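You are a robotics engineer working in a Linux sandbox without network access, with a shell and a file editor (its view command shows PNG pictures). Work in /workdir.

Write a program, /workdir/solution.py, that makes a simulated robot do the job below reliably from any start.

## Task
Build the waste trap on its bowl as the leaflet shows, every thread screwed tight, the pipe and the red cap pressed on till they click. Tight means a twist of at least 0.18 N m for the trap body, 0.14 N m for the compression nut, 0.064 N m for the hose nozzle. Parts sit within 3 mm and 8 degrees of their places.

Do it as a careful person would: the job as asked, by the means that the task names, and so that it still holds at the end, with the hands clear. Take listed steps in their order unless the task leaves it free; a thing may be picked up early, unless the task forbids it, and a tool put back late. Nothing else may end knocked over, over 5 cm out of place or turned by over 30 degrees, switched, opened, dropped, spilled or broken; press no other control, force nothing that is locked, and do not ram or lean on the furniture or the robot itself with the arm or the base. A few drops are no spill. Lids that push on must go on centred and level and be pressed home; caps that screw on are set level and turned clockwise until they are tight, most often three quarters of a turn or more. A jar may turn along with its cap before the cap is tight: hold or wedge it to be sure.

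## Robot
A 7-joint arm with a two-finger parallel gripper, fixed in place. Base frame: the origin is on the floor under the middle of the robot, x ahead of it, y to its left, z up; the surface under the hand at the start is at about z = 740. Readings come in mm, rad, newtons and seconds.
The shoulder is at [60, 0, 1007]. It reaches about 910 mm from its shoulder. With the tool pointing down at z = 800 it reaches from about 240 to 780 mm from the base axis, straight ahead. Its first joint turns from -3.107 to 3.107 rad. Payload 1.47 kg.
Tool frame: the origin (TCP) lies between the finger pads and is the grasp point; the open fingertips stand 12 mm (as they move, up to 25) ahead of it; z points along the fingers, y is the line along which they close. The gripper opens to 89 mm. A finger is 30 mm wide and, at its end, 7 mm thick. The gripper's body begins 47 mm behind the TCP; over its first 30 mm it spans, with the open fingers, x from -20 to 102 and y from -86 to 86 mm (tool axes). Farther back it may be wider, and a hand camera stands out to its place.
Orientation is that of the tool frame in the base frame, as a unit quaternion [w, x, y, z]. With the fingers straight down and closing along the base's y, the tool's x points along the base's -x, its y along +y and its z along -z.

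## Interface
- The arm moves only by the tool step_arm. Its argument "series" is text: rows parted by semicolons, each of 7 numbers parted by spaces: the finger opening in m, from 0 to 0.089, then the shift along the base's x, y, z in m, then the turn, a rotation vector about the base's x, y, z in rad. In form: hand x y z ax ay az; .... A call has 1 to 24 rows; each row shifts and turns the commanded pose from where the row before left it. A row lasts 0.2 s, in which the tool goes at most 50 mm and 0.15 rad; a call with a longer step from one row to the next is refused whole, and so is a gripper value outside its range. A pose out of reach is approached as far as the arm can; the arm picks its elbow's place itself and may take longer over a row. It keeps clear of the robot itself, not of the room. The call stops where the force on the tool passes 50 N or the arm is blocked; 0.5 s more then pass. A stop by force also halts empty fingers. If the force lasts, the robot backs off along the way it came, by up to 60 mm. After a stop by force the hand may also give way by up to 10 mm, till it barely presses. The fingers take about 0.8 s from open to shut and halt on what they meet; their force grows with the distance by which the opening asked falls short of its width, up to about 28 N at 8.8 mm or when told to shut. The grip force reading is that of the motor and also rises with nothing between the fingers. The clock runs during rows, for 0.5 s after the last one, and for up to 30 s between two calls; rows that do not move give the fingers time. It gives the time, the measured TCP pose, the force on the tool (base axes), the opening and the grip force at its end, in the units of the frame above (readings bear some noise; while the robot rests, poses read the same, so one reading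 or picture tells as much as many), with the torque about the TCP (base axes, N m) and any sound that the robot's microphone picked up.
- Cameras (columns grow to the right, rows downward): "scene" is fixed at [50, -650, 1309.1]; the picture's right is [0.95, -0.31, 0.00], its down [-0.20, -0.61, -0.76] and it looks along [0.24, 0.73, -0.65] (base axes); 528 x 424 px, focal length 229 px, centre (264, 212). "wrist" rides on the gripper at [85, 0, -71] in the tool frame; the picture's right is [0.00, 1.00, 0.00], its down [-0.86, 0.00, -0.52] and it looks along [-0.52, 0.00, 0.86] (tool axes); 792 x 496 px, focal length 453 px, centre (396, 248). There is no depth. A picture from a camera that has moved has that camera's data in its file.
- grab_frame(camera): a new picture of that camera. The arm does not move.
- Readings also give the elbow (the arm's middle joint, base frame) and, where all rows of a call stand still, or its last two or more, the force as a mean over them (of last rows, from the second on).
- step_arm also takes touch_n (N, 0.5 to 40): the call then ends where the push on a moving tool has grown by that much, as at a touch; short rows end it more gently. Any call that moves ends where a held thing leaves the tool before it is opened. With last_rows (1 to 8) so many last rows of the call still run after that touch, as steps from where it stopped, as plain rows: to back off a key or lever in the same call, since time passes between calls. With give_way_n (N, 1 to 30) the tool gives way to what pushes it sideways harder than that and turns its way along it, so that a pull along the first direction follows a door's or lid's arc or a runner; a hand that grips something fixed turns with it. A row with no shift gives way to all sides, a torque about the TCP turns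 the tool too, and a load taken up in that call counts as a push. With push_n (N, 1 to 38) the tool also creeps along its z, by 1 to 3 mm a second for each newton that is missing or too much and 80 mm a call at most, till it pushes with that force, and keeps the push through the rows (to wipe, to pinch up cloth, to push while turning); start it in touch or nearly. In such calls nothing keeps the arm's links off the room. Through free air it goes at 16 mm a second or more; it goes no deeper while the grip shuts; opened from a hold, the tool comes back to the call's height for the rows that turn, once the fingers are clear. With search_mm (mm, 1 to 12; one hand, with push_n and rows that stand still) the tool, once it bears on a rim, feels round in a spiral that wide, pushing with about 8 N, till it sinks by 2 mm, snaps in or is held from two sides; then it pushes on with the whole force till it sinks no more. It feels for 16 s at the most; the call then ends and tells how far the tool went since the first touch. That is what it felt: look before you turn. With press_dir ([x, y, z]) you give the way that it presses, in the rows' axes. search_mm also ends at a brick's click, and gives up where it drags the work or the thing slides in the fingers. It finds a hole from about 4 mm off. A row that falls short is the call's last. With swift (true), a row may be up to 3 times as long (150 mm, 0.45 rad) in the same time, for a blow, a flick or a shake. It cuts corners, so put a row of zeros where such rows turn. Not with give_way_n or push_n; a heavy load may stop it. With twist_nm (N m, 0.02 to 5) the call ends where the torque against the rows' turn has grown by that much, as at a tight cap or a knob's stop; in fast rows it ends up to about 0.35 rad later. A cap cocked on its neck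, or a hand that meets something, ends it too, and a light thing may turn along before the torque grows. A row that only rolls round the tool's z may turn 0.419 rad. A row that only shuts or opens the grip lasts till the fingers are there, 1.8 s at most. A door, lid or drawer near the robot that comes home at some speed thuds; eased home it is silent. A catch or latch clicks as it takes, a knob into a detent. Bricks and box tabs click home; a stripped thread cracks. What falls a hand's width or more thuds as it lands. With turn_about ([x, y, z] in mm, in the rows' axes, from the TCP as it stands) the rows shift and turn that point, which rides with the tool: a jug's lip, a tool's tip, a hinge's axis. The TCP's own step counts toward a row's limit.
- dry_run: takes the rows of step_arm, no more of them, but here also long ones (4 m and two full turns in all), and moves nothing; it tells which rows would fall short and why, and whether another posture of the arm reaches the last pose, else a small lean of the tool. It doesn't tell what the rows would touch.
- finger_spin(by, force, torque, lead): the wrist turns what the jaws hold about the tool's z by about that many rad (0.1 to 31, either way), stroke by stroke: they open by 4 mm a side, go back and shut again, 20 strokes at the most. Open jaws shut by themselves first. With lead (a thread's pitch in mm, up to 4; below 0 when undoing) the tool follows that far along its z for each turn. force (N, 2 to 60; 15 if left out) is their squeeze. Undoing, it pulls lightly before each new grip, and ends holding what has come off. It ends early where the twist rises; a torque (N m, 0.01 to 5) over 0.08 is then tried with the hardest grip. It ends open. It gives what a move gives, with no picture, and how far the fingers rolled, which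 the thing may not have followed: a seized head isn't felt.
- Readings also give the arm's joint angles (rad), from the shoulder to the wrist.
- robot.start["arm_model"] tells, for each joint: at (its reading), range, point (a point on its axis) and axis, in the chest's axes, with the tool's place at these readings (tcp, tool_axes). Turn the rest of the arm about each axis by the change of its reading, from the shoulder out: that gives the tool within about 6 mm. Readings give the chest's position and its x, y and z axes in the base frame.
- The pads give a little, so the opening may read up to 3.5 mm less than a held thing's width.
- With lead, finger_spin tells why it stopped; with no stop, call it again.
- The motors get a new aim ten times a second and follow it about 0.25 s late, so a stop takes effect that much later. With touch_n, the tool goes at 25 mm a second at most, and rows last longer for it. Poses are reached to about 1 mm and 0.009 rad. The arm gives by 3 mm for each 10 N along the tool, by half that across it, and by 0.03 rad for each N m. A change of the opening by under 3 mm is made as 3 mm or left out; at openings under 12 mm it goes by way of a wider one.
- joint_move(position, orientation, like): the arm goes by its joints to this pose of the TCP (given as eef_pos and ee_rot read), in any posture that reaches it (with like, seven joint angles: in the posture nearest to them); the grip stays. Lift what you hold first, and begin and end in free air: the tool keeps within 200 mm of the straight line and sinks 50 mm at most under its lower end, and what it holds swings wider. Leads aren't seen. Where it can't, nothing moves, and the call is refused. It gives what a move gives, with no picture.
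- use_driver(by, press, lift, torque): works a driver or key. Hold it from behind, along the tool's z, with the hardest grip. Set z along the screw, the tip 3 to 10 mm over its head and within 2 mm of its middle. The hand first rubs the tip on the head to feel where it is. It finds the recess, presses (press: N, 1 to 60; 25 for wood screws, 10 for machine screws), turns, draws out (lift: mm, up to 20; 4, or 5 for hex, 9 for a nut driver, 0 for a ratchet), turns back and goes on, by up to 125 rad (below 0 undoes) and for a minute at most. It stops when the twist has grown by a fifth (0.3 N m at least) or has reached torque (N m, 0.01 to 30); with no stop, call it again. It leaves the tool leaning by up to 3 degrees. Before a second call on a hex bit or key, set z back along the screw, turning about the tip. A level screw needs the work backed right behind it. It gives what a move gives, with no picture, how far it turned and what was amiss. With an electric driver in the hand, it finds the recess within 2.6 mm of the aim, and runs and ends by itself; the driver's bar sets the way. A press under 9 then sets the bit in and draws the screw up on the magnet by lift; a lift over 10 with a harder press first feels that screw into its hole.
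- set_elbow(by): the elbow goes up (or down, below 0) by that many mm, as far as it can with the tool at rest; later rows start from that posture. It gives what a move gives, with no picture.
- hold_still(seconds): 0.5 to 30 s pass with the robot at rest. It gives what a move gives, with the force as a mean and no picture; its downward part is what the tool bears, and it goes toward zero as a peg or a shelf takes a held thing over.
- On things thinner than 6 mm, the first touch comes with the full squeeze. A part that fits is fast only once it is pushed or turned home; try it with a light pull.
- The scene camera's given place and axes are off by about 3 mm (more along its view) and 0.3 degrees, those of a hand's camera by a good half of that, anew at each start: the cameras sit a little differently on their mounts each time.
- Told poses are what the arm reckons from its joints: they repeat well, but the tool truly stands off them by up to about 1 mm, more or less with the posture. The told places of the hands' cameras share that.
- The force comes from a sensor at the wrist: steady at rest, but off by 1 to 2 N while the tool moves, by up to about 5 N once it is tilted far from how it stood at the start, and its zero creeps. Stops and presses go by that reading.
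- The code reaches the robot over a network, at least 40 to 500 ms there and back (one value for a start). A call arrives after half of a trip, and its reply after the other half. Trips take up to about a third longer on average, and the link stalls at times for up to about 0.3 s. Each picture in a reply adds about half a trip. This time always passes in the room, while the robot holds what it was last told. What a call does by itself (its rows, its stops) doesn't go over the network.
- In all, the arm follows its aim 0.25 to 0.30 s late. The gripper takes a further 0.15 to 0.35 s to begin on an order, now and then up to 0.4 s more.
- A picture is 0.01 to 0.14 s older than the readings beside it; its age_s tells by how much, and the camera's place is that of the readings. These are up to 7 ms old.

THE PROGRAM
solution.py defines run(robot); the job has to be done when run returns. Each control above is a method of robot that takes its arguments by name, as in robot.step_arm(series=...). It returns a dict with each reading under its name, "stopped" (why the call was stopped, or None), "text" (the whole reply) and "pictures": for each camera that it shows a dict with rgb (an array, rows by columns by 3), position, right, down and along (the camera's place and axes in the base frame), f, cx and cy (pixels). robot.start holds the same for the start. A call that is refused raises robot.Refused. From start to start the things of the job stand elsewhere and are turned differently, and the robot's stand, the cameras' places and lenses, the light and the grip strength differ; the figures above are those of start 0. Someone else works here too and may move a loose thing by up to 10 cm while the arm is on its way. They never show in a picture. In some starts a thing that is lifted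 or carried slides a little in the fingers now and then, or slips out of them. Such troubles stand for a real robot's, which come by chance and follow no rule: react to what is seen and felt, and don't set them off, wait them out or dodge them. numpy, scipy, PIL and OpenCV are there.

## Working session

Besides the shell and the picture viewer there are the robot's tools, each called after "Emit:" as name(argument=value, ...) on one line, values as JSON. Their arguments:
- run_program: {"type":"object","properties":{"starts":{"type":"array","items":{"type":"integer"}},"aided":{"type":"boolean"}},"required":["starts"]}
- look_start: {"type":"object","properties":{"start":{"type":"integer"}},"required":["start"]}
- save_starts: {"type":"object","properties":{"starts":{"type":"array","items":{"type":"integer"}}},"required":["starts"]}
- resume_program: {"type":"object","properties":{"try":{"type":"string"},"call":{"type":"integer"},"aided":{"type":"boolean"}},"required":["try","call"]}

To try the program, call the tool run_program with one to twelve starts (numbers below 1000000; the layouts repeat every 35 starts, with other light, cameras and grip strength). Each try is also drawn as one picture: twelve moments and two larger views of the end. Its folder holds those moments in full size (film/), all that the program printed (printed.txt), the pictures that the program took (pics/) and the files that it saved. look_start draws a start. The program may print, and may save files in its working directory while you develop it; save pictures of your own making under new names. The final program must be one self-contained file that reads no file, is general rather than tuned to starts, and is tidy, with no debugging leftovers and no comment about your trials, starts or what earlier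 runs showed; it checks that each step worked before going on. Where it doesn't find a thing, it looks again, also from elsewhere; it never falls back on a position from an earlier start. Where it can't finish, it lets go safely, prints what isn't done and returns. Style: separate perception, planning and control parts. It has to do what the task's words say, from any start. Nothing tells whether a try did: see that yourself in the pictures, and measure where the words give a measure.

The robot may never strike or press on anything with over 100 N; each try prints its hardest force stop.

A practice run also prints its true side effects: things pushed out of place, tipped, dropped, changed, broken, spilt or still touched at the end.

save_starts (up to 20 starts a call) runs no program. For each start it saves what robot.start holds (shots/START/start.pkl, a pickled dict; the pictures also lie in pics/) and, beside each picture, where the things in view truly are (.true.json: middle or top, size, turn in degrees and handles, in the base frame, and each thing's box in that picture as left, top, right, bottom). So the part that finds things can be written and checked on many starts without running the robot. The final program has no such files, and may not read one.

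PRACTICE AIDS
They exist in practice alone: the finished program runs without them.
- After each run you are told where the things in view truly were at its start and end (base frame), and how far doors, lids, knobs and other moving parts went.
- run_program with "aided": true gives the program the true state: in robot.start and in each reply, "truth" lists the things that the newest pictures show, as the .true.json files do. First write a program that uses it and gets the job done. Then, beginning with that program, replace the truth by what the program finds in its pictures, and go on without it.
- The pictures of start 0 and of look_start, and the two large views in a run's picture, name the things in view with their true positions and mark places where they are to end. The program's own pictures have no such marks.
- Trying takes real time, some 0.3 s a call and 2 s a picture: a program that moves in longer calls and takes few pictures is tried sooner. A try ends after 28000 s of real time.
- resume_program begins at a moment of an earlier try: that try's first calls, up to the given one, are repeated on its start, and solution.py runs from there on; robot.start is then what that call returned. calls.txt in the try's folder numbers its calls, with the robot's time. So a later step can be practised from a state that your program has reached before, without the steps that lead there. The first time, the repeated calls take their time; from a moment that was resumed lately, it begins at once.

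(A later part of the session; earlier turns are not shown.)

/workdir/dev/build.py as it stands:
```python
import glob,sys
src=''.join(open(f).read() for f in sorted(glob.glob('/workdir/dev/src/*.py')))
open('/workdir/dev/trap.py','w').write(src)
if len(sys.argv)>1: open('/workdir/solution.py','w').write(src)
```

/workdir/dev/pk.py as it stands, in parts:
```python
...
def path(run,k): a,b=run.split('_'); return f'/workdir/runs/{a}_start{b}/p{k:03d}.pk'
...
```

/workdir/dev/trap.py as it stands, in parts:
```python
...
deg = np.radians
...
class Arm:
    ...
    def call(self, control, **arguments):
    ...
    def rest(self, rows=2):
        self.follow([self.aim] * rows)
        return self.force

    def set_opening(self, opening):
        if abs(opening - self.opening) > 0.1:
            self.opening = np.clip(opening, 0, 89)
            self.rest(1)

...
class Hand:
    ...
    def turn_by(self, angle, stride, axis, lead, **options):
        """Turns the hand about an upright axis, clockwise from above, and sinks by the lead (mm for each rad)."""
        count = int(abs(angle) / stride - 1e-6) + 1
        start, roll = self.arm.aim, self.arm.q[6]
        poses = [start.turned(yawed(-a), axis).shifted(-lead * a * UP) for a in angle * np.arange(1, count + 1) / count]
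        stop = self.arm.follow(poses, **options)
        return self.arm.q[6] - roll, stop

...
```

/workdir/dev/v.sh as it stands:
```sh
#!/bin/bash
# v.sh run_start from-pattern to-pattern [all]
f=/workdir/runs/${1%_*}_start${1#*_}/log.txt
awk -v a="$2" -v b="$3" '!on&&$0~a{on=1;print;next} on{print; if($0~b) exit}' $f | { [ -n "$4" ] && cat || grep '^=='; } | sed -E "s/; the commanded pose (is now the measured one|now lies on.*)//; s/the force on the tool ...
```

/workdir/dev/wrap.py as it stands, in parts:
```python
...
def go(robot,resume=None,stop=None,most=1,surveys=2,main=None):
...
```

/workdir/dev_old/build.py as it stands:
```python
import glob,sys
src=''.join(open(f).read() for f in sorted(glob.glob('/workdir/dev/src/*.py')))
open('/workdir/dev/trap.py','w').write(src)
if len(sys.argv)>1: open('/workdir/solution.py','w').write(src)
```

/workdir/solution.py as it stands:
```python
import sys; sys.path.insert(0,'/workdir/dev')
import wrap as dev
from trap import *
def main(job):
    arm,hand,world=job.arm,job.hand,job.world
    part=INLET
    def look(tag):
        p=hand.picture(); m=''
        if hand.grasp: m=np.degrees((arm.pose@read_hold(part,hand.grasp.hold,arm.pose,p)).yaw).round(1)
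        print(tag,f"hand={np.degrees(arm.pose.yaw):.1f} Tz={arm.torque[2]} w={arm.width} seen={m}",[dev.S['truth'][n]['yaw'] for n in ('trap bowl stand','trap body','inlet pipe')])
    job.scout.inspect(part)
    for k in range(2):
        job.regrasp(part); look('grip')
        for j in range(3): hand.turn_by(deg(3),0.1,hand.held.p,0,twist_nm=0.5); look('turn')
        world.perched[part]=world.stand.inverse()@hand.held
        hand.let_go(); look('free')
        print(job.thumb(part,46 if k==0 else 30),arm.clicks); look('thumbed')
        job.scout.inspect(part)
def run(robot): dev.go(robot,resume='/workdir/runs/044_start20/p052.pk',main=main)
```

```bash
cd /workdir && cat /tmp/mc.py; cat /tmp/mca.txt | head -80; cat dev/wrap.py; cat dev/sol_dev.py; cat dev/smoke.py
```

```text
"""Monte Carlo of the planner: random resting poses of a part near the trap or anywhere"""
import sys,glob,pickle; sys.path.insert(0,'/workdir/dev')
import wrap as dev, time
from trap import *
def world(run,k):
    w=World(); dev.restore(w,pickle.load(open(f"/workdir/runs/{run.replace('_','_start')}/ck{k}.pk",'rb'))[2])
    return w,Chain(pickle.load(open(f"/workdir/shots/{run.split('_')[1]}/start.pkl",'rb')))
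def rested(part,tilt,az,roll,xy,w):
    R=yawed(az)@pitched(tilt)@yawed(roll); P=Pose([*xy,800]-R@part.shape.middle,R); pts=P.apply(part.shape.cloud(6))
    return P.shifted(np.max(w.floor(pts)-pts[:,2])*UP)
def settle(part,pose,w):
    if abs(pose.axis[2])>.5 or part not in(SPOUT,PLUG): return pose
    return rested(part,deg(104 if part is SPOUT else 90),bearing(pose.axis),0,pose.apply(part.shape.middle)[:2],w)
def chain_of(pl,part):
    w,ch,o=pl.world,pl.chain,''
    for k in range(5):
        v=pl.views(w.loose[part].apply(part.shape.middle),250,part)
        if not v: return o+' NOVIEW'
        pose=w.loose[part]; t=pl.transfer(part,pose,v[-1][1])
        if t is None: return o+' FAIL'
        a=t.grasp.tool(pose); end=t.rest if t.rest is not None else pl.over_seat(t.grasp); b=t.grasp.tool(end)
        tl=lambda T: np.degrees(angle_between(T.axis,-UP))*np.sign(T.R[2,0]+1e-3)
        o+=f" {np.degrees(pose.tilt):.0f}>{'T' if t.rest is None else round(np.degrees(end.tilt))}({tl(a):.0f},{tl(b):.0f})"
        del w.loose[part]
        A,B=a.shifted(25*UP),b.shifted((30 if t.rest is not None else part.mouth+HOVER)*UP)
        qa=ch.solve(Pose.stack([A]),ch.solve(Pose.stack([a.backed(50)]))[0][0])[0][0]; qb=ch.solve(Pose.stack([B]))[0][0]
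        if pl.low_way(A,qa,B,qb,t.grasp) is None: o+='HIGH'+('' if pl.route(qa,qb,0,t.grasp) else ' NOROUTE')
        if t.rest is None: return o
        w.loose[part]=settle(part,t.rest,w)
    return o+' LOOP'
TILTS={1:[0,180,90,90],3:[0,180,0,180,90],4:[84],5:[104,104,104,0,180],6:[90,180,0]}
if __name__=='__main__':
    k,n,where=int(sys.argv[1]),int(sys.argv[2]),sys.argv[3]; part=PARTS[k]; rng=np.random.default_rng(int(sys.argv[4]) if len(sys.argv)>4 else 0)
    runs=[d.split('/')[-2].replace('start','') for d in sorted(glob.glob(f'/workdir/runs/0[34][47]_start*/ck{k}.pk'))]
    for i in range(n):
        run=runs[rng.integers(len(runs))]; w,ch=world(run,k); pl=Planner(ch,w); t0=time.time(); home=w.loose.get(part); w.left={}
        if where!='home':
          for _ in range(1000):
            xy=(w.stand.p+rng.uniform(40,110)*heading(rng.uniform(0,6.3)) if where=='near' else home.p+rng.uniform(0,1)*(w.stand.p-home.p)+rng.normal(0,40,3))[:2]
            P=rested(part,deg(rng.choice(TILTS.get(k,[0]))),rng.uniform(0,6.3),rng.choice([-1,1])*deg(100) if part.keyed else 0,xy,w); pts=P.apply(part.shape.cloud(6))
            low=pts[pts[:,2]<pts[:,2].min()+13]
            if clearance(pts,w.obstacles(part))>0 and np.ptp(w.floor(low))==0 and inside_by(w.outline,P.p[None])[0]>20: break
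          w.loose[part]=P
        P=w.loose[part]; m=P.apply(part.shape.middle)
        print(run,w.stand.local(m)[:2].round(0),f'r{flat_distance(m,ch.shoulder):.0f}',chain_of(pl,part),f'{time.time()-t0:.0f}s',flush=True)
-- 0
Traceback (most recent call last):
  File "/tmp/mc.py", line 39, in <module>
    xy=(w.stand.p+rng.uniform(40,110)*heading(rng.uniform(0,6.3)) if where=='near' else home.p+rng.uniform(0,1)*(w.stand.p-home.p)+rng.normal(0,40,3))[:2]
        ^^^^^^^^^
AttributeError: 'NoneType' object has no attribute 'p'
-- 2
044_25 [ 95. -32.] r433  0>T(0,0) 0s
044_21 [ 10. 102.] r447  0>T(0,0) 1s
044_22 [-94.  13.] r512  0>T(0,0) 1s
044_20 [ 39. -97.] r447  0>T(0,0) 1s
037_14 [ -0. 105.] r509  0>T(0,0) 0s
037_9 [-95. -46.] r449  0>T(0,0) 0s
037_13 [ 96. -22.] r590  0>T(0,0) 0s
044_25 [-35. -47.] r563  FAIL 1s
037_14 [34. 95.] r494  0>T(0,0) 1s
037_15 [-22. -98.] r555  0>T(0,0) 0s
044_21 [ 16. 106.] r444  0>T(0,0) 1s
037_17 [-100.   -9.] r494  0>T(0,0) 1s
037_12 [-52.  94.] r391  0>T(0,0) 1s
044_22 [-35.  98.] r531  FAIL 1s
037_12 [ 43. -35.] r488  FAIL 1s
037_17 [  4. 108.] r561  0>T(0,0) 1s
044_18 [-96. -43.] r336  0>T(0,0) 1s
044_23 [101.  17.] r451  0>T(0,0) 1s
037_13 [-98.  23.] r423  0>T(0,0) 1s
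044_22 [56. 94.] r477  0>T(0,0) 1s
037_17 [107. -10.] r424  0>T(0,0) 0s
044_20 [-6. 94.] r481  FAIL 1s
037_13 [-46. -31.] r450  FAIL 1s
037_17 [ 45. -30.] r416  FAIL 1s
-- 7
044_25 [ 95. -34.] r434  0>T(0,0) 0s
044_22 [-43. -47.] r435  FAIL 1s
037_15 [-15. 104.] r537  0>T(0,0) 1s
037_14 [93. 57.] r454  0>T(0,0) 1s
044_25 [-105.  -12.] r626  FAIL 1s
044_24 [  -2. -105.] r525  0>T(0,0) 1s
037_12 [-108.    8.] r493  FAIL 1s
044_25 [-30. 104.] r548  0>T(0,0) 0s
037_14 [47. 94.] r492  FAIL 1s
037_8 [100.  31.] r559  FAIL 1s
044_21 [-101.  -15.] r497  FAIL 1s
037_12 [45. 40.] r413  FAIL 1s
044_24 [ 44. -94.] r558  FAIL 1s
044_24 [-102.  -36.] r404  FAIL 1s
044_28 [-99.  16.] r599  FAIL 1s
037_15 [-45.  29.] r507  FAIL 1s
044_27 [-31. -43.] r554  FAIL 1s
044_28 [ 97. -16.] r612  0>T(0,0) 0s
044_23 [-97. -28.] r640  FAIL 1s
044_28 [-12. -99.] r697  FAIL 1s
037_15 [-48. -98.] r529  0>T(0,0) 1s
044_25 [   3. -110.] r544  0>T(0,0) 1s
037_16 [  12. -105.] r574  FAIL 1s
037_17 [97. 17.] r451  0>T(0,0) 0s
-- 6
044_25 [-55.  20.] r574  180>102(58,-20) 90>0(50,-40) 0>T(0,0) 2s
037_13 [-104.   -5.] r406  0>0(-30,-30) 0>T(0,0) 1s
044_22 [99. 37.] r405  180>102(48,-30)HIGH NOROUTE 90>0(50,-40) 0>T(0,0) 3s
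037_17 [ 37. -93.] r359  90>0(-20,70) 0>T(0,0) 2s
037_15 [-108.  -13.] r450  0>0(-20,-20) 0>T(0,0) 2s
044_22 [-47.  48.] r502  FAIL 2s
044_23 [ 58. -21.] r513  0>102(72,-30) 90>0(-20,70) 0>T(0,0) 5s
044_27 [56. 30.] r525  90>102(42,30) 90>0(-20,70) 0>T(0,0) 3s
037_15 [86. 41.] r637  FAIL 2s
044_27 [ 33. -55.] r589  FAIL 2s
037_8 [-43. -18.] r420  FAIL 2s
044_27 [-37. -39.] r549  0>102(72,-30) 90>0(-20,70) 0>T(0,0) 5s
044_22 [  -7. -107.] r371  90>0(-30,60)HIGH 0>T(0,0) 2s
037_17 [ 21. 108.] r555  90>0(61,-30) 0>T(0,0) 2s
037_8 [-31. -86.] r383  0>0(40,40)HIGH 0>T(0,0) 2s
037_13 [  4. -41.] r495  FAIL 1s
044_28 [-46. -20.] r624  180>180(70,70)HIGH NOROUTE 180>102(58,-20) 90>0(50,-40) 0>T(0,0) 5s
044_27 [ 9. 58.] r477  0>102(72,-30) 90>0(-20,70) 0>T(0,0) 4s
037_13 [-29. -32.] r466  FAIL 2s
037_9 [ 48. -90.] r492  90>0(-20,70) 0>T(0,0) 1s
044_24 [ -6. -84.] r510  180>102(48,-30) 90>0(50,-40) 0>T(0,0) 2s
037_12 [-44.  53.] r426  90>T(-50,40) 1s
037_12 [19. 41.] r417  FAIL 2s
"""dev wrapper: logging, picture saving, checkpoints"""
import sys, os, pickle, time, functools, traceback, importlib.util
os.environ.setdefault('OMP_NUM_THREADS','1'); os.environ.setdefault('OPENBLAS_NUM_THREADS','1')
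import numpy as np, cv2
cv2.setNumThreads(1)
import trap
from trap import *
np.set_printoptions(precision=1,suppress=True,linewidth=200)
LOG=open('log.txt' if 'start' in os.getcwd() else os.devnull,'a'); S=dict(n=0,pic=0,t=0,depth=0,truth={},fresh={})
TN={'red cap':'blanking cap'}
def say(*a): print(*a,file=LOG,flush=True)
def fmt(x):
    if isinstance(x,Pose):
        if x.p.ndim>1: return f'poses{len(x)}'
        return f'<{x.p} t{np.degrees(x.tilt):.1f} y{np.degrees(x.yaw):.1f}>'
    if isinstance(x,Part): return x.name
    if isinstance(x,Grasp): return f'G(w{x.width:.0f}/{x.opening:.0f} {fmt(x.hold)})'
    if isinstance(x,Transfer): return f'T({fmt(x.grasp)} rest {fmt(x.rest)})'
    if isinstance(x,Picture): return f'pic{x.k}'
    if isinstance(x,Sighting): return f'S({fmt(x.pose)} o{x.outline:.2f} s{x.sharpness:.2f} m{x.merit:.2f})'
    if isinstance(x,(list,tuple)): return '['+' '.join(fmt(y) for y in x[:4])+(' ..' if len(x)>4 else '')+']'
    if isinstance(x,(float,np.floating)): return f'{x:.3g}'
    if isinstance(x,(np.ndarray,int,str,bool,np.bool_,type(None))): return str(x)
    return ''
def tr(name):
    t=S['truth'].get(TN.get(name,name))
    return f"true@{S['pic']-S['fresh'][t['name']]}:{t['centre']} t{t['tilt']} y{t['yaw']} z{t['foot_top_z']}" if t else ''
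def traced(owner,name,before=False):
    f=getattr(owner,name)
    @functools.wraps(f)
    def g(*a,**k):
        args=' '.join(fmt(x) for x in a).strip(); pad='  '*S['depth']; c=time.process_time()
        if before: say(f"== {pad}{name}({args}) #{S['n']} t={S['t']:.0f}")
        S['depth']+=1
        try: r=f(*a,**k)
        except Setback as e: say(f'== {pad}{name} SETBACK {e}'); raise
        finally: S['depth']-=1
        part=next((x for x in a if isinstance(x,Part)),None); extra=tr(part.name) if part and name in TRUE else ''
        P=r.pose if isinstance(r,Sighting) else r
        if extra and isinstance(P,Pose) and name in('search','recheck','read_on_trap'): extra=f'mid{P.apply(part.shape.middle)} '+extra
        if name=='track_stand' or name=='read_stand': extra=fmt(a[0].stand)+tr('trap bowl stand')
        c=time.process_time()-c
        if name in ('carry','close_on','touch_down','press','tighten','read_hold','track_stand','read_on_trap','transfer'): args=''
        if not before or r is not None: say(f"== {pad}{name}{'' if before else '('+args+')'} -> {fmt(r)} {extra}"+(f' cpu{c:.0f}' if c>3 and not before else ''))
        return r
    setattr(owner,name,g)
TRUE=('search','recheck','read_on_trap','read_hold')
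SKIP=('t','eef_pos','ee_rot','force','mean force','wrist_torque','grip_width','finger_force','joint angles','elbow','chest position','chest axes',"joints allow a turn about the tool's z of")
def install():
    call=Arm.call
    def logged(self,control,**k):
        r=call(self,control,**k); S['n']+=1; S['t']=r.get('t',S['t'])
        for t in r.get('truth') or []: S['truth'][t['name']]=t; S['fresh'][t['name']]=S['pic']+(control=='grab_frame')
        if control!='grab_frame':
            extra=[l[:70] for l in r['text'].split('\n') if l.split(':')[0] not in SKIP]
            rows=k.get('series',''); opt={a:b for a,b in k.items() if a not in('series','position','orientation','like')}
            say(f"#{S['n']} {control[:5]}{rows.count(';')+1 if rows else ''} {opt or ''} p={self.pose.p} tl={np.degrees(angle_between(self.pose.axis,-UP)):.1f} j7={self.q[6]:.2f} F={self.force} T={r['wrist_torque']} w={self.width}/{self.opening:.0f} ff={r['finger_force']}",extra or '')
        if 'heard' in r['text']: say('== HEARD',[l for l in r['text'].split('\n') if 'heard' in l],f"#{S['n']}")
        return r
    Arm.call=logged
    init=Picture.__init__
    def pic(self,frame,lens,tool,opening,*a):
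        init(self,frame,lens,tool,opening,*a); S['pic']+=1; self.k=S['pic']
        pickle.dump(dict({a:b for a,b in frame.items() if a!='rgb'},png=cv2.imencode('.jpg',frame['rgb'],[1,97,cv2.IMWRITE_JPEG_SAMPLING_FACTOR,cv2.IMWRITE_JPEG_SAMPLING_FACTOR_444])[1],tool=(tool.p,tool.R),w=opening,n=S['n'],
            truth=dict(S['truth']),fresh=dict(S['fresh']),state=state(S['job'])),open(f'p{self.k:03d}.pk','wb'))
    Picture.__init__=pic
    for o,names,before in BEFORE:
        for n in names.split():
            if hasattr(o,n): traced(o,n,before)
    fit=Job.fit
    def fit2(self,part):
        if part in self.world.built: return True
        if S.get('stop')==part.name: return False
        pickle.dump((S['n'],S['pic'],state(self)),open(f"ck{PARTS.index(part)}.pk",'wb')); say(f"== ======== {part.name} call {S['n']} cpu {time.process_time():.0f}")
        return fit(self,part)
    Job.fit=fit2
    rec=Job.recover
    def rec2(self,*a):
        S['setbacks']=S.get('setbacks',0)+1
        if S['setbacks']>S['most']: raise Abort
        return rec(self,*a)
    Job.recover=rec2
    sv=Scout.survey
    def sv2(self):
        if self.surveys>=S['surveys']: raise Abort
        return sv(self)
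    Scout.survey=sv2
class Abort(Exception): pass
BEFORE=[(Job,'pick put_down hover set_on regrasp press_home screw_home recover',True),(Scout,'survey find_loose find_stand inspect',True),(Hand,'screw unscrew',True),(Job,'thumb',False),
        (Hand,'carry close_on press touch_down',False),(Arm,'spin',False),(Planner,'transfer',False),(World,'read_layout read_stand track_stand recheck read_on_trap',False),(trap,'search read_hold',False)]
def state(job):
    w=job.world; nm={id(v):k for k,v in vars(trap).items() if isinstance(v,Shape)}; P=lambda p: None if p is None else (p.p,p.R); g=job.hand.grasp
    return dict(mount=P(w.lens.mount),cast=w.lens.cast,offsets=list(w.lens.offsets),outline=w.outline,boards=[(nm[id(a)],P(b)) for a,b in w.boards],leaflet=[P(b) for a,b in w.leaflet],stand=P(w.stand),
        built={p.name:P(v) for p,v in w.built.items()},loose={p.name:P(v) for p,v in w.loose.items()},left={p.name:P(v) for p,v in w.left.items()},perched={p.name:P(v) for p,v in w.perched.items()},grasp=g and (g.part.name,P(g.hold),g.width,g.opening))
def restore(w,d):
    by={p.name:p for p in PARTS}; P=lambda p: None if p is None else Pose(*p)
    w.lens.mount,w.lens.cast,w.lens.offsets,w.outline=P(d['mount']),d['cast'],list(d['offsets']),d['outline']
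    w.boards=[(getattr(trap,n),P(p)) for n,p in d['boards']]; w.leaflet=[(LEAFLET,P(p)) for p in d['leaflet']]; w.stand=P(d['stand'])
    w.built={by[n]:P(p) for n,p in d['built'].items()}; w.loose={by[n]:P(p) for n,p in d['loose'].items()}
    w.perched={by[n]:P(p) for n,p in d.get('perched',{}).items()}
    w.left={by[n]:P(p) for n,p in d.get('left',{}).items()}
    return d['grasp'] and Grasp(by[d['grasp'][0]],P(d['grasp'][1]),*d['grasp'][2:])
def go(robot,resume=None,stop=None,most=1,surveys=2,main=None):
    install(); S.update(stop=stop,most=most,surveys=surveys)
    if 'arm_model' not in robot.start or 'eef_pos' not in robot.start:
        base=pickle.load(open('/workdir/shots/8/start.pkl','rb'))
        if 'eef_pos' not in robot.start: robot.start=dict(robot.hold_still(seconds=0.5))
        robot.start={**robot.start,'arm_model':base['arm_model']}
    job=S['job']=Job(robot)
    if resume:
        r=pickle.load(open(resume,'rb'))
        S['n'],S['pic'],d=(r['n'],int(resume[-6:-3]),r['state']) if isinstance(r,dict) else r; job.hand.grasp=restore(job.world,d)
    try: main(job) if main else job.run()
    except Abort: say('== ABORT'); print('ABORT')
    except Exception: say('== CRASH',traceback.format_exc()); print('CRASH')
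    say(f"== END t={S['t']:.0f} cpu={time.process_time():.0f}")
import sys; sys.path.insert(0,'/workdir/dev')
import wrap
def run(robot): wrap.go(robot,most=6,surveys=4)
"""runs solution.py against a stub that replays nothing: only catches start-up errors"""
import os,sys,pickle,runpy,shutil,traceback
os.makedirs('/tmp/smoke_start8',exist_ok=True); os.chdir('/tmp/smoke_start8')
for f in os.listdir('.'): os.remove(f)
class Done(BaseException): pass
class R:
    class Refused(Exception): pass
    start=pickle.load(open('/workdir/shots/8/start.pkl','rb')); n=0
    def __getattr__(self,name):
        def f(**k):
            R.n+=1
            if R.n>4: raise Done
            return dict(R.start,stopped=None,text='')
        return f
try: runpy.run_path('/workdir/solution.py')['run'](R())
except Done: print('smoke ok')
if os.path.exists('log.txt'): print(open('log.txt').read()[-600:])
```

```bash
cd /workdir && cp -r dev/src dev/src_v5 && python3 dev/build.py x && wc -l solution.py && python3 dev/smoke.py
```

```text
2523 solution.py
smoke ok
```

Emit:
run_program(starts=[53,59,54,55])

```text
start 53: the program ran to its end; ended at 1497 s after 614 calls; force stops 0; side effects: none; picture: runs/046_start53/film.png
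truly, at the start (base frame, mm): trap bowl stand middle [358.0, 313.0, 770.0], turned 43.0 degrees; sealing ring middle [134.0, 472.0, 768.0], turned -37.0 degrees; flat washer middle [581.0, 46.0, 768.0], turned -29.0 degrees; trap body middle [237.0, 575.0, 787.0], turned 37.0 degrees; compression nut middle [82.0, 416.0, 759.0], turned 58.0 degrees; inlet pipe middle [714.0, 141.0, 764.0], turned -43.0 degrees; hose nozzle middle [665.0, -31.0, 753.0], turned -109.0 degrees; trap parts board middle [135.0, 558.0, 754.0], turned -37.0 degrees
truly, at the end (base frame, mm): trap bowl stand middle [358.0, 312.0, 770.0], turned 42.0 degrees; flat washer middle [358.0, 312.0, 912.0], turned 12.0 degrees; trap body middle [349.0, 322.0, 825.0], turned 42.0 degrees; compression nut middle [358.0, 312.0, 858.0], turned 25.0 degrees; inlet pipe middle [339.0, 296.0, 875.0], turned 41.0 degrees; hose nozzle middle [308.0, 269.0, 908.0], turned -44.0 degrees; blanking cap middle [308.0, 269.0, 921.0], turned -84.0 degrees; trap leaflet middle [562.0, 534.0, 873.0], turned -45.0 degrees; inlet parts board middle [563.0, 137.0, 759.0], turned -29.0 degrees; trap parts board middle [136.0, 558.0, 754.0], turned -37.0 degrees
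inlet pipe: the trap is out of reach in this grasp
red cap: the fingers missed it
The trap is built.

start 59: the program ran to its end; ended at 1114 s after 542 calls; force stops 0; side effects: none; picture: runs/046_start59/film.png
truly, at the start (base frame, mm): trap bowl stand middle [319.0, 400.0, 770.0], turned 81.0 degrees; sealing ring middle [160.0, 588.0, 768.0], turned -42.0 degrees; compression washer middle [86.0, 655.0, 769.0], turned -42.0 degrees; flat washer middle [555.0, 177.0, 768.0], turned -42.0 degrees; trap body middle [281.0, 648.0, 787.0], turned 99.0 degrees; compression nut middle [6.0, 622.0, 758.0], turned 173.0 degrees; inlet pipe middle [649.0, 247.0, 771.0], turned -23.0 degrees; hose nozzle middle [590.0, 322.0, 769.0], turned 48.0 degrees; blanking cap middle [554.0, 349.0, 758.0], turned 65.0 degrees; inlet parts board middle [556.0, 269.0, 759.0], turned -42.0 degrees
truly, at the end (base frame, mm): trap bowl stand middle [318.0, 399.0, 770.0], turned 72.0 degrees; sealing ring middle [319.0, 398.0, 788.0], turned -46.0 degrees; flat washer middle [318.0, 400.0, 912.0], turned 1.0 degrees; trap body middle [306.0, 403.0, 825.0], turned 72.0 degrees; compression nut middle [318.0, 399.0, 858.0], turned 143.0 degrees; inlet pipe middle [310.0, 376.0, 875.0], turned 72.0 degrees; hose nozzle middle [297.0, 337.0, 908.0], turned 120.0 degrees; blanking cap middle [297.0, 337.0, 921.0], turned 46.0 degrees; inlet parts board middle [556.0, 269.0, 759.0], turned -42.0 degrees; trap leaflet middle [561.0, 671.0, 873.0], turned -48.0 degrees; trap parts board middle [170.0, 674.0, 754.0], turned -42.0 degrees
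sealing ring: it has left the fingers
red cap: the fingers missed it
The trap is built.

start 54: the program ran to its end; ended at 1290 s after 637 calls; force stops 0; side effects: none; picture: runs/046_start54/film.png
truly, at the start (base frame, mm): trap bowl stand middle [496.0, 142.0, 770.0], turned 64.0 degrees; sealing ring middle [540.0, 353.0, 768.0], turned -82.0 degrees; compression washer middle [526.0, 452.0, 769.0], turned -82.0 degrees; flat washer middle [536.0, -217.0, 768.0], turned -71.0 degrees; trap body middle [687.0, 522.0, 787.0], turned -55.0 degrees; compression nut middle [447.0, 451.0, 758.0], turned -122.0 degrees; inlet pipe middle [622.0, -135.0, 774.0], turned -141.0 degrees; hose nozzle middle [584.0, -310.0, 753.0], turned 10.0 degrees; blanking cap middle [570.0, -102.0, 759.0], turned 144.0 degrees; trap parts board middle [602.0, 412.0, 754.0], turned -82.0 degrees
truly, at the end (base frame, mm): trap bowl stand middle [496.0, 142.0, 770.0], turned 64.0 degrees; flat washer middle [496.0, 141.0, 912.0], turned -60.0 degrees; trap body middle [484.0, 148.0, 825.0], turned 64.0 degrees; compression nut middle [496.0, 142.0, 857.0], turned -163.0 degrees; inlet pipe middle [485.0, 120.0, 875.0], turned 64.0 degrees; hose nozzle middle [467.0, 83.0, 908.0], turned -133.0 degrees; blanking cap middle [467.0, 83.0, 921.0], turned 119.0 degrees; inlet parts board middle [583.0, -137.0, 759.0], turned -71.0 degrees; trap parts board middle [603.0, 412.0, 754.0], turned -82.0 degrees; trap leaflet middle [877.0, 130.0, 873.0], turned -91.0 degrees
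trap body: it is no longer where it was
flat washer: it has left the fingers
The trap is built.

start 55: the program ran to its end; ended at 1056 s after 513 calls; force stops 0; side effects: none; picture: runs/046_start55/film.png
truly, at the start (base frame, mm): trap bowl stand middle [364.0, 359.0, 770.0], turned -133.0 degrees; sealing ring middle [173.0, 447.0, 768.0], turned -43.0 degrees; compression washer middle [100.0, 515.0, 769.0], turned -43.0 degrees; flat washer middle [596.0, 90.0, 768.0], turned -44.0 degrees; trap body middle [280.0, 492.0, 787.0], turned 1.0 degrees; compression nut middle [216.0, 688.0, 761.0], turned -173.0 degrees; inlet pipe middle [633.0, 187.0, 784.0], turned -19.0 degrees; hose nozzle middle [683.0, 27.0, 752.0], turned -144.0 degrees; blanking cap middle [533.0, 152.0, 758.0], turned 73.0 degrees; trap parts board middle [184.0, 532.0, 754.0], turned -43.0 degrees
truly, at the end (base frame, mm): trap bowl stand middle [363.0, 359.0, 770.0], turned -140.0 degrees; flat washer middle [363.0, 359.0, 912.0], turned 0.0 degrees; trap body middle [371.0, 349.0, 825.0], turned -141.0 degrees; compression nut middle [363.0, 359.0, 858.0], turned 149.0 degrees; inlet pipe middle [382.0, 375.0, 875.0], turned -140.0 degrees; hose nozzle middle [413.0, 402.0, 908.0], turned 70.0 degrees; blanking cap middle [413.0, 402.0, 921.0], turned 106.0 degrees; trap parts board middle [184.0, 532.0, 754.0], turned -43.0 degrees; trap leaflet middle [649.0, 504.0, 873.0], turned -44.0 degrees; inlet parts board middle [602.0, 182.0, 759.0], turned -44.0 degrees
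The trap is built.
```

View /workdir/runs/046_start59/film.png

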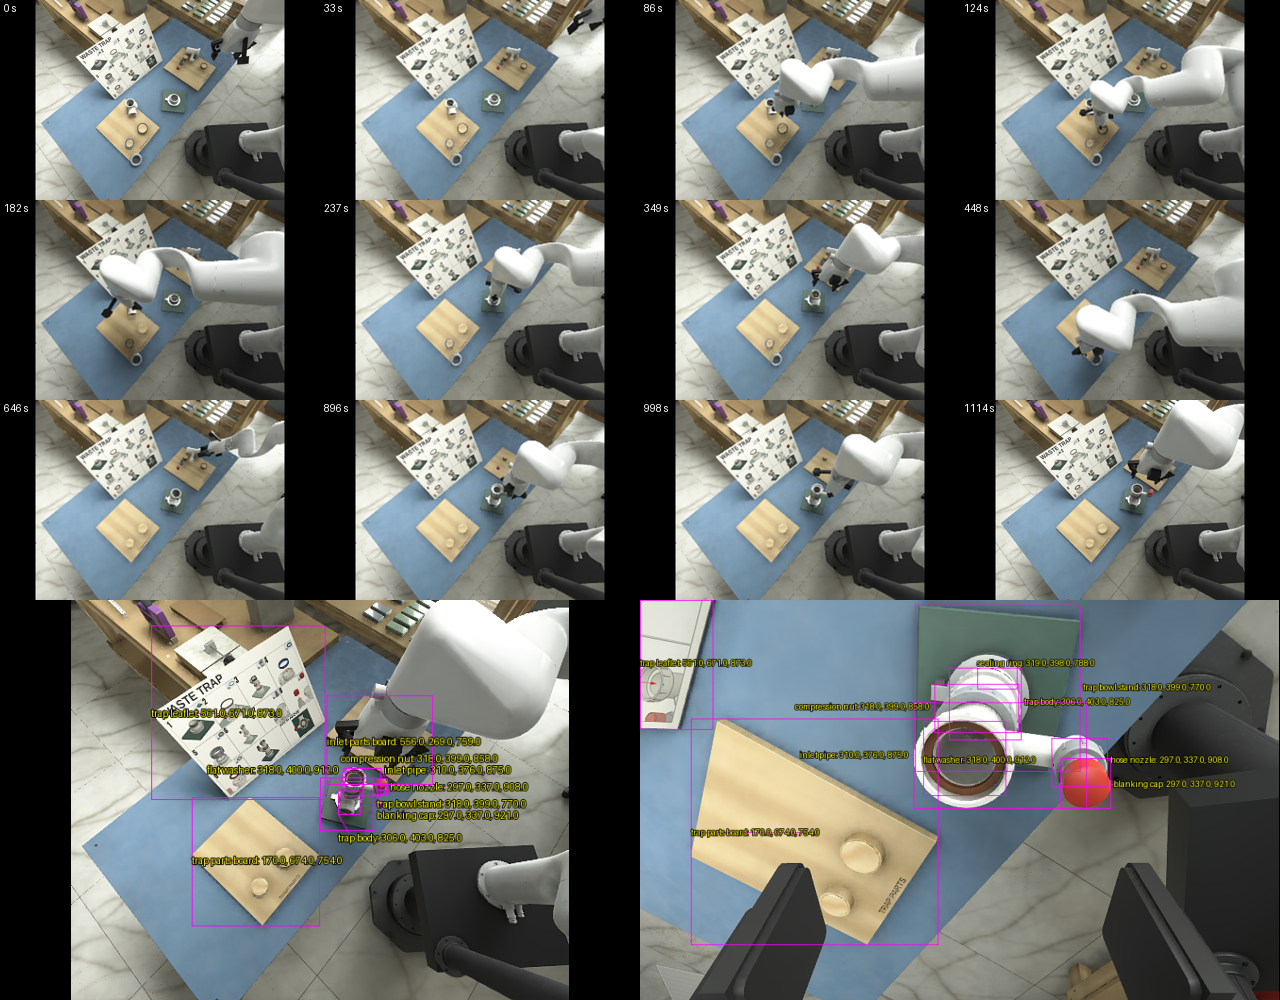

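```bash
cd /workdir && cp solution.py dev/fallback_046.py && ls runs/046_start59 && cat runs/046_start59/printed.txt && head -30 runs/046_start59/calls.txt | cut -c1-200
```

```text
calls.txt
film
film.png
pics
printed.txt
solution.py
sealing ring: it has left the fingers
red cap: the fingers missed it
The trap is built.
1 0.8 s step_arm
2 4.5 s joint_move
3 5.4 s step_arm
4 5.5 s grab_frame
5 7.0 s joint_move
6 7.9 s step_arm
7 8.1 s grab_frame
8 10.3 s joint_move
9 11.9 s step_arm
10 12.1 s grab_frame
11 14.3 s joint_move
12 15.4 s step_arm
13 15.6 s grab_frame
14 17.2 s joint_move
15 18.1 s step_arm
16 18.2 s grab_frame
17 20.4 s joint_move
18 22.1 s step_arm
19 22.2 s grab_frame
20 23.9 s joint_move
21 24.7 s step_arm
22 24.9 s grab_frame
23 26.6 s joint_move
24 27.5 s step_arm
25 27.7 s grab_frame
26 29.5 s joint_move
27 30.4 s step_arm
28 30.6 s grab_frame
29 33.1 s joint_move
30 34.7 s step_arm
```

```bash
cd /workdir && cat dev/yw.py; python3 dev/yw.py 044; for s in 21 22 25; do grep ======== runs/044_start$s/log.txt | head -4; done; W=220 dev/v.sh 044_22 "screw_home.trap body" "======== compression washer" 1 | tail -50
```

```text
"""true relative yaws after each part: stand, body-stand, nut-body, pipe-stand, nozzle-pipe"""
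import pickle,glob,sys
W=lambda a:(a+180)%360-180
for dd in sorted(glob.glob(f'/workdir/runs/{sys.argv[1]}_start*'),key=lambda d:int(d.split('start')[1])):
    rows=[];last=None
    def row(d,n):
        y=lambda k:d[k]['yaw'] if k in d else 0
        s=y('trap bowl stand'); return (s,W(y('trap body')-s) if n>=2 else None,W(y('compression nut')-y('trap body')) if n>=4 else None,W(y('inlet pipe')-s) if n>=5 else None,W(y('hose nozzle')-y('inlet pipe')) if n>=6 else None)
    for f in sorted(glob.glob(dd+'/p*.pk')):
        r=pickle.load(open(f,'rb')); d=r['truth']; n=len(r['state']['built'])
        if n!=last and last is not None: rows.append(row(pd,n))
        last=n; pd=d
    rows.append(row(pd,n+1))
    print(dd.split('start')[1],' | '.join(k+' '+' '.join(f'{r[i]:.0f}' for r in (rows if i else rows[:1]+rows[-1:]) if r[i] is not None) for i,k in enumerate(('stand','body','nut','pipe','nozzle'))))
18 stand 43 43 | body 5 5 1 1 -9 | nut -74 -74 -74 | pipe 1 -9 | nozzle 122
19 stand 64 64 | body  | nut  | pipe  | nozzle 
20 stand -133 -138 | body 1 1 -4 -4 | nut -71 -70 | pipe 5 | nozzle 
21 stand -105 -107 | body 6 6 1 1 2 2 2 | nut -171 -171 -172 -172 -172 | pipe 2 2 2 2 | nozzle 120 120 120
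22 stand -86 -86 | body 5 5 0 0 0 0 0 | nut -40 -40 -40 -40 -40 | pipe 0 0 0 0 | nozzle 138 138 138
23 stand -158 -165 | body 5 5 0 0 0 0 0 | nut -145 -145 -145 -145 -145 | pipe -3 -3 -3 -3 | nozzle 111 111 111
24 stand 81 81 | body 5 5 1 1 2 2 2 | nut 73 73 72 72 72 | pipe 2 2 2 2 | nozzle 53 53 53
25 stand -146 -145 | body 6 6 1 1 1 1 1 | nut 167 167 168 168 168 | pipe -2 -2 -2 -2 | nozzle -142 -142 -142
27 stand 115 113 | body 6 6 0 0 0 0 0 | nut -13 -13 -13 -13 -13 | pipe -1 -1 -1 -1 | nozzle 0 0 0
28 stand 154 147 | body 4 4 0 0 0 0 0 | nut -131 -131 -131 -131 -131 | pipe 0 0 0 0 | nozzle 16 16 16
== ======== sealing ring call 0 cpu 1
== ======== trap body call 83 cpu 62
== ======== compression washer call 145 cpu 76
== ======== compression nut call 192 cpu 81
== ======== sealing ring call 0 cpu 1
== ======== trap body call 110 cpu 57
== ======== compression washer call 169 cpu 74
== ======== compression nut call 216 cpu 79
== ======== sealing ring call 0 cpu 1
== ======== trap body call 106 cpu 91
== ======== compression washer call 171 cpu 116
== ======== compression nut call 221 cpu 121
= screw_home(trap body) #134 t=227
#135 step_2 p=[353.5 320.7 878. ] tl=0.4 j7=-0.84 F=[0.6 0.2 -2.5] w=49.5/0 ff=27.9 
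#136 step_1 p=[353.5 320.7 878. ] tl=0.4 j7=-0.84 F=[-0.9 -1.5 2. ] w=49.5/0 ff=27.5 
= press() -> 4.5 
= screw(18.4) #136 t=229
#137 step_24 {'twist_nm': 0.32} p=[353.4 320.4 876.4] tl=0.2 j7=2.62 F=[1.6 -2.2 3.7] w=49.5/0 ff=27.6 
#138 step_2 {'twist_nm': 0.32} p=[353.3 320.4 876.2] tl=0.3 j7=2.90 F=[1.5 -2.3 3.7] w=49.5/0 ff=28.2 
#139 step_1 p=[353.3 320.3 876.1] tl=0.3 j7=2.90 F=[0.6 -0.2 0.4] w=59.1/59 ff=0.2 
#140 step_1 p=[353.4 320.4 876.2] tl=0.3 j7=2.90 F=[0.1 -0.4 0.1] w=59.1/59 ff=0.1 
#141 step_15 p=[353. 320.8 876.1] tl=0.3 j7=-2.90 F=[0.2 -0.5 0.1] w=59.1/59 ff=0.1 
#142 step_1 p=[353.3 320.4 876.4] tl=0.2 j7=-2.90 F=[0.5 -0.8 0.5] w=50.2/0 ff=27.5 
#143 step_24 {'twist_nm': 0.32} p=[353.7 320.4 874.8] tl=0.2 j7=0.58 F=[2.6 0. 0.3] w=50.2/0 ff=27.9 
#144 step_16 {'twist_nm': 0.32} p=[353.5 320.4 873.7] tl=0.1 j7=2.91 F=[2.6 -0.7 0.4] w=50.2/0 ff=27.0 
#145 step_1 p=[353. 320.7 873.6] tl=0.1 j7=2.90 F=[0.9 -0.4 0.3] w=59.1/59 ff=0.0 
#146 step_1 p=[353.1 320.6 873.7] tl=0.1 j7=2.90 F=[0.1 -0.2 0.5] w=59.1/59 ff=0.1 
#147 step_15 p=[353.2 320.8 873.6] tl=0.1 j7=-2.90 F=[0. -0.3 0.4] w=59.1/59 ff=0.0 
#148 step_1 p=[353.4 320.5 873.9] tl=0.1 j7=-2.90 F=[0.3 -0.6 0.7] w=50.2/0 ff=28.1 
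#149 step_24 {'twist_nm': 0.32} p=[353.4 320.6 872.3] tl=0.1 j7=0.58 F=[2.9 -0.3 0.4] w=50.2/0 ff=27.9 
#150 step_16 {'twist_nm': 0.32} p=[353.3 320.2 871.2] tl=0.1 j7=2.90 F=[1.2 -0.6 0.2] w=50.2/0 ff=27.9 
#151 step_1 p=[353. 320.5 871. ] tl=0.1 j7=2.90 F=[0.8 -0.2 0.2] w=59.1/59 ff=0.0 
#152 step_1 p=[353.1 320.5 871. ] tl=0.1 j7=2.90 F=[-0.1 -0.2 0.4] w=59.1/59 ff=0.1 
#153 step_15 p=[352.7 320.8 871.8] tl=0.0 j7=-2.90 F=[0.2 -0.2 0.2] w=59.1/59 ff=0.2 
#154 step_1 p=[353.1 320.3 872. ] tl=0.0 j7=-2.90 F=[-0.5 -2.3 1.9] w=50.2/0 ff=27.9 
#155 step_22 {'twist_nm': 0.32} p=[353.6 320.5 870.3] tl=0.2 j7=0.16 F=[2.5 -0.5 2.5] w=50.2/0 ff=27.4 
#156 finge {'by': 0.6, 'force': 60, 'torque': 0.207, 'lead': 3.0} p=[353.5 320.4 870.2] tl=0.1 j7=0.67 F=[0.1 -0.3 0.1] w=74.2/0 ff=0.1 ['fingers rolled: 0.297', 'strokes: 2', 'stopped: the twist at the wrist rose to the
= spin(0.6 0.207) -> True 
#157 finge {'by': 0.25, 'force': 60, 'torque': 0.32, 'lead': 3.0} p=[353.2 320.4 870.3] tl=0.0 j7=0.79 F=[0.2 -0.2 0.1] w=74.2/74 ff=0.1 ['fingers rolled: 0.017', 'strokes: 2', 'stopped: the twist at the wrist rose to th
= spin(0.25 0.32) -> True 
#158 finge {'by': 0.25, 'force': 60, 'torque': 0.32, 'lead': 3.0} p=[353.2 320.4 870.1] tl=0.1 j7=0.88 F=[-0. -0.2 0.2] w=73.6/74 ff=0.1 ['fingers rolled: 0.017', 'strokes: 2', 'stopped: the twist at the wrist rose to th
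= spin(0.25 0.32) -> True 
= screw -> True 
#159 step_1 p=[353.2 320.4 870.1] tl=0.1 j7=0.88 F=[0.1 -0.3 0.2] w=63.7/64 ff=0.1 
#160 step_4 p=[353.6 320.9 882.5] tl=0.2 j7=0.87 F=[0.2 -0.3 -0.1] w=63.7/64 ff=0.0 
#161 step_2 p=[353. 320.1 920.1] tl=0.2 j7=0.85 F=[0.3 0. 0.2] w=63.4/64 ff=0.1 
= inspect(trap body) #161 t=330
#162 step_1 p=[353. 320.2 920.1] tl=0.1 j7=0.85 F=[0.3 -0.3 -0.1] w=88.8/89 ff=0.0 
#163 joint p=[384.3 340.7 939.8] tl=10.8 j7=-0.00 F=[0.4 -0.3 0.1] w=88.8/89 ff=0.1 
#164 step_1 p=[384.4 340.5 940. ] tl=10.8 j7=0.00 F=[0.2 -0.3 0.2] w=88.8/89 ff=0.1 
#166 joint p=[331.3 327.8 946.1] tl=16.4 j7=-0.85 F=[0.5 -0.2 0.1] w=88.8/89 ff=0.1 
#167 joint p=[331.6 328.4 937.8] tl=16.3 j7=-0.84 F=[0.1 -0.4 0.3] w=88.8/89 ff=0.0 
#168 step_1 p=[331.5 328.4 937.9] tl=16.3 j7=-0.84 F=[0. -0.2 0.4] w=88.8/89 ff=0.0 
= track_stand() -> True <[353.3 320.9 739.6] t0.0 y-86.0>true@0:[354.0, 320.0, 770.0] t0 y-86.0 z[740.0, 801.0]
= read_on_trap() -> S(<[353.6 321. 790.1] t0.3 y8.8> o0.98 s0.59 m1.43) mid[366.5 322.8 825.1] true@0:[367.0, 322.0, 825.0] t0 y-81.0 z[790.0, 860.0] cpu4
= inspect -> <[353.6 321. 790.1] t0.3 y8.8> 
= ======== washer call 169 cpu 74
```

```bash
cd /workdir && for s in 21 25 27; do grep -n "finge" runs/044_start$s/log.txt | head -3 | cut -c1-60; done
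cat > solution.py <<'E'
import sys; sys.path.insert(0,'/workdir/dev')
import wrap as dev
from trap import *
def run(robot):
    def main(job):
        arm=job.arm
        def show(tag):
            r=robot.grab_frame(camera='scene'); t={x['name']:x for x in r['truth']}
            print(tag,'stand',t['trap bowl stand']['yaw'],'body',t['trap body']['yaw'],'rel',t['trap body']['yaw']-t['trap bowl stand']['yaw'],t['trap body']['foot_top_z'])
        show('start')
        for by,T in ((.6,.207),(.25,.32),(.25,.4),(.25,.48),(.25,.56),(.25,.65),(.15,.207)):
            r=arm.call('finger_spin',by=by,force=60,torque=T,lead=3)
            show(f"{by} {T} "+' '.join(l for l in r['text'].split('\n') if l.split(':')[0] not in dev.SKIP)+f" t={r['t']}")
    dev.go(robot,resume='/workdir/runs/044_start22/ck1.pk',main=main)
E
python3 dev/smoke.py | tail -3
```

```text
162:#133 finge {'by': 0.6, 'force': 60, 'torque': 0.207, 'le
164:#134 finge {'by': 0.25, 'force': 60, 'torque': 0.32, 'le
166:#135 finge {'by': 0.25, 'force': 60, 'torque': 0.32, 'le
59:== pick SETBACK it has left the fingers
192:#157 finge {'by': 0.6, 'force': 60, 'torque': 0.207, 'le
194:#158 finge {'by': 0.25, 'force': 60, 'torque': 0.32, 'le
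187:#154 finge {'by': 0.6, 'force': 60, 'torque': 0.207, 'le
189:#155 finge {'by': 0.25, 'force': 60, 'torque': 0.32, 'le
191:#156 finge {'by': 0.25, 'force': 60, 'torque': 0.32, 'le

== END t=0 cpu=1
```

Emit:
resume_program(try="044_start22", call=155, aided=true)

```text
start 22: the program ran to its end; ended at 385 s after 15 calls; force stops 0; side effects: none; picture: runs/047_start22/film.png
truly, at the start (base frame, mm): trap bowl stand middle [354.0, 321.0, 770.0], turned -86.0 degrees; sealing ring middle [139.0, 478.0, 768.0], turned -33.0 degrees; compression washer middle [55.0, 533.0, 769.0], turned -33.0 degrees; flat washer middle [533.0, 9.0, 768.0], turned -50.0 degrees; trap body middle [261.0, 568.0, 787.0], turned -103.0 degrees; compression nut middle [166.0, 694.0, 761.0], turned -81.0 degrees; inlet pipe middle [557.0, 189.0, 771.0], turned 53.0 degrees; hose nozzle middle [585.0, 42.0, 769.0], turned -28.0 degrees; blanking cap middle [456.0, 216.0, 746.0], turned -50.0 degrees; trap parts board middle [135.0, 564.0, 754.0], turned -33.0 degrees; trap leaflet middle [599.0, 439.0, 873.0], turned -49.0 degrees
truly, at the end (base frame, mm): trap bowl stand middle [356.0, 320.0, 770.0], turned -91.0 degrees; compression washer middle [54.0, 533.0, 769.0], turned -33.0 degrees; flat washer middle [533.0, 9.0, 768.0], turned -50.0 degrees; trap body middle [369.0, 321.0, 825.0], turned -86.0 degrees; compression nut middle [166.0, 694.0, 761.0], turned -81.0 degrees; inlet pipe middle [557.0, 189.0, 771.0], turned 53.0 degrees; hose nozzle middle [585.0, 42.0, 769.0], turned -28.0 degrees; blanking cap middle [456.0, 216.0, 746.0], turned -50.0 degrees; trap leaflet middle [599.0, 439.0, 873.0], turned -49.0 degrees; inlet parts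 board middle [548.0, 99.0, 759.0], turned -50.0 degrees; trap parts board middle [135.0, 564.0, 754.0], turned -33.0 degrees
start stand -86.0 body -53.0 rel 33.0 [790.0, 860.0]
0.6 0.207 fingers rolled: 0.314 strokes: 2 stopped: the twist at the wrist rose to the torque asked for t=297.9 stand -86.0 body -76.0 rel 10.0 [790.0, 860.0]
0.25 0.32 fingers rolled: 0.035 strokes: 2 stopped: the twist at the wrist rose to the torque asked for t=312.5 stand -86.0 body -77.0 rel 9.0 [790.0, 860.0]
0.25 0.4 fingers rolled: 0.017 strokes: 2 stopped: the twist at the wrist rose to the torque asked for t=327.0 stand -87.0 body -82.0 rel 5.0 [790.0, 860.0]
0.25 0.48 fingers rolled: 0.0 strokes: 2 stopped: the twist at the wrist rose to the torque asked for t=341.6 stand -88.0 body -83.0 rel 5.0 [790.0, 860.0]
0.25 0.56 fingers rolled: 0.0 strokes: 2 stopped: the twist at the wrist rose to the torque asked for t=356.2 stand -88.0 body -84.0 rel 4.0 [790.0, 860.0]
0.25 0.65 fingers rolled: 0.0 strokes: 2 stopped: the twist at the wrist rose to the torque asked for t=370.6 stand -89.0 body -85.0 rel 4.0 [790.0, 860.0]
0.15 0.207 fingers rolled: 0.0 strokes: 2 stopped: the twist at the wrist rose to the torque asked for t=385.1 stand -91.0 body -86.0 rel 5.0 [790.0, 860.0]
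```

```bash
cd /workdir && cat > solution.py <<'E'
import sys; sys.path.insert(0,'/workdir/dev')
import wrap as dev
from trap import *
def run(robot):
    def main(job):
        arm=job.arm; hand=job.hand
        def show(tag):
            r=robot.grab_frame(camera='scene'); t={x['name']:x for x in r['truth']}
            print(tag,'j7 %.1f'%np.degrees(arm.q[6]),'stand',t['trap bowl stand']['yaw'],'rel',t['trap body']['yaw']-t['trap bowl stand']['yaw'])
        show('start')
        for by,T in ((.6,.207),(.25,.32),(.25,.32)):
            r=arm.call('finger_spin',by=by,force=60,torque=T,lead=3)
            show(f"{by} {T} "+' '.join(l for l in r['text'].split('\n') if l.split(':')[0] in ('fingers rolled',)))
        arm.aim,arm.opening=arm.pose,arm.width
        arm.rest(3); print('open',arm.torque[2]); z=arm.torque[2]
        arm.set_opening(0); arm.rest(3); print('shut',arm.torque[2]-z)
        for sign,n in ((-1,9),(1,20)):
          for k in range(n):
            hand.turn_by(sign*deg(1),1,arm.aim.p,0); a=arm.torque[2]-z; arm.rest(3)
            show(f'{sign} T {a:.3f} {arm.torque[2]-z:.3f}')
    dev.go(robot,resume='/workdir/runs/044_start22/ck1.pk',main=main)
E
python3 dev/smoke.py | tail -3
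```

```text
== END t=0 cpu=0
```

Emit:
resume_program(try="044_start22", call=155, aided=true)

```text
start 22: the program ran to its end; ended at 399 s after 97 calls; force stops 0; side effects: st body is still touched; picture: runs/048_start22/film.png
truly, at the start (base frame, mm): trap bowl stand middle [354.0, 321.0, 770.0], turned -86.0 degrees; sealing ring middle [139.0, 478.0, 768.0], turned -33.0 degrees; compression washer middle [55.0, 533.0, 769.0], turned -33.0 degrees; flat washer middle [533.0, 9.0, 768.0], turned -50.0 degrees; trap body middle [261.0, 568.0, 787.0], turned -103.0 degrees; compression nut middle [166.0, 694.0, 761.0], turned -81.0 degrees; inlet pipe middle [557.0, 189.0, 771.0], turned 53.0 degrees; hose nozzle middle [585.0, 42.0, 769.0], turned -28.0 degrees; blanking cap middle [456.0, 216.0, 746.0], turned -50.0 degrees; trap parts board middle [135.0, 564.0, 754.0], turned -33.0 degrees; trap leaflet middle [599.0, 439.0, 873.0], turned -49.0 degrees
truly, at the end (base frame, mm): trap bowl stand middle [352.0, 320.0, 771.0], turned -94.0 degrees; compression washer middle [54.0, 533.0, 769.0], turned -33.0 degrees; flat washer middle [533.0, 9.0, 768.0], turned -50.0 degrees; trap body middle [365.0, 320.0, 825.0], turned -89.0 degrees; compression nut middle [166.0, 694.0, 761.0], turned -81.0 degrees; inlet pipe middle [557.0, 189.0, 771.0], turned 53.0 degrees; hose nozzle middle [585.0, 42.0, 769.0], turned -28.0 degrees; blanking cap middle [456.0, 216.0, 746.0], turned -50.0 degrees; trap leaflet middle [599.0, 439.0, 873.0], turned -49.0 degrees; inlet parts board middle [548.0, 99.0, 759.0], turned -50.0 degrees; trap parts board middle [135.0, 564.0, 754.0], turned -33.0 degrees
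start j7 9.1 stand -86.0 rel 33.0
0.6 0.207 fingers rolled: 0.314 j7 38.8 stand -86.0 rel 10.0
0.25 0.32 fingers rolled: 0.017 j7 47.2 stand -86.0 rel 9.0
0.25 0.32 fingers rolled: 0.017 j7 50.3 stand -87.0 rel 5.0
open 0.0
shut 0.03
-1 T -0.200 -0.220 j7 49.8 stand -86.0 rel 5.0
-1 T -0.250 0.110 j7 48.9 stand -86.0 rel 7.0
-1 T -0.010 0.040 j7 47.8 stand -86.0 rel 8.0
-1 T 0.020 0.030 j7 46.8 stand -86.0 rel 9.0
-1 T 0.000 0.040 j7 45.6 stand -86.0 rel 10.0
-1 T -0.020 -0.020 j7 44.9 stand -86.0 rel 11.0
-1 T 0.040 0.040 j7 43.9 stand -86.0 rel 12.0
-1 T 0.030 0.040 j7 42.9 stand -86.0 rel 13.0
-1 T 0.000 0.010 j7 41.9 stand -86.0 rel 14.0
1 T 0.040 -0.020 j7 42.9 stand -86.0 rel 13.0
1 T 0.010 -0.020 j7 43.9 stand -86.0 rel 12.0
1 T 0.040 0.030 j7 44.9 stand -86.0 rel 11.0
1 T -0.020 0.000 j7 45.6 stand -86.0 rel 10.0
1 T -0.010 0.030 j7 46.6 stand -86.0 rel 9.0
1 T -0.020 0.020 j7 47.7 stand -86.0 rel 8.0
1 T 0.190 0.050 j7 48.8 stand -86.0 rel 7.0
1 T 0.240 0.020 j7 49.5 stand -87.0 rel 7.0
1 T 0.280 0.090 j7 50.6 stand -87.0 rel 7.0
1 T 0.330 -0.070 j7 51.6 stand -87.0 rel 6.0
1 T 0.220 0.360 j7 52.6 stand -88.0 rel 6.0
1 T 0.130 0.290 j7 53.3 stand -88.0 rel 6.0
1 T 0.570 0.120 j7 54.4 stand -88.0 rel 5.0
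1 T 0.370 0.190 j7 55.1 stand -89.0 rel 5.0
1 T 0.430 0.160 j7 56.2 stand -90.0 rel 5.0
1 T 0.040 -0.040 j7 57.1 stand -91.0 rel 6.0
1 T 0.350 -0.150 j7 58.5 stand -92.0 rel 6.0
1 T 0.310 0.270 j7 59.1 stand -92.0 rel 5.0
1 T 0.290 0.100 j7 60.0 stand -93.0 rel 5.0
1 T 0.120 0.030 j7 60.9 stand -94.0 rel 5.0
```

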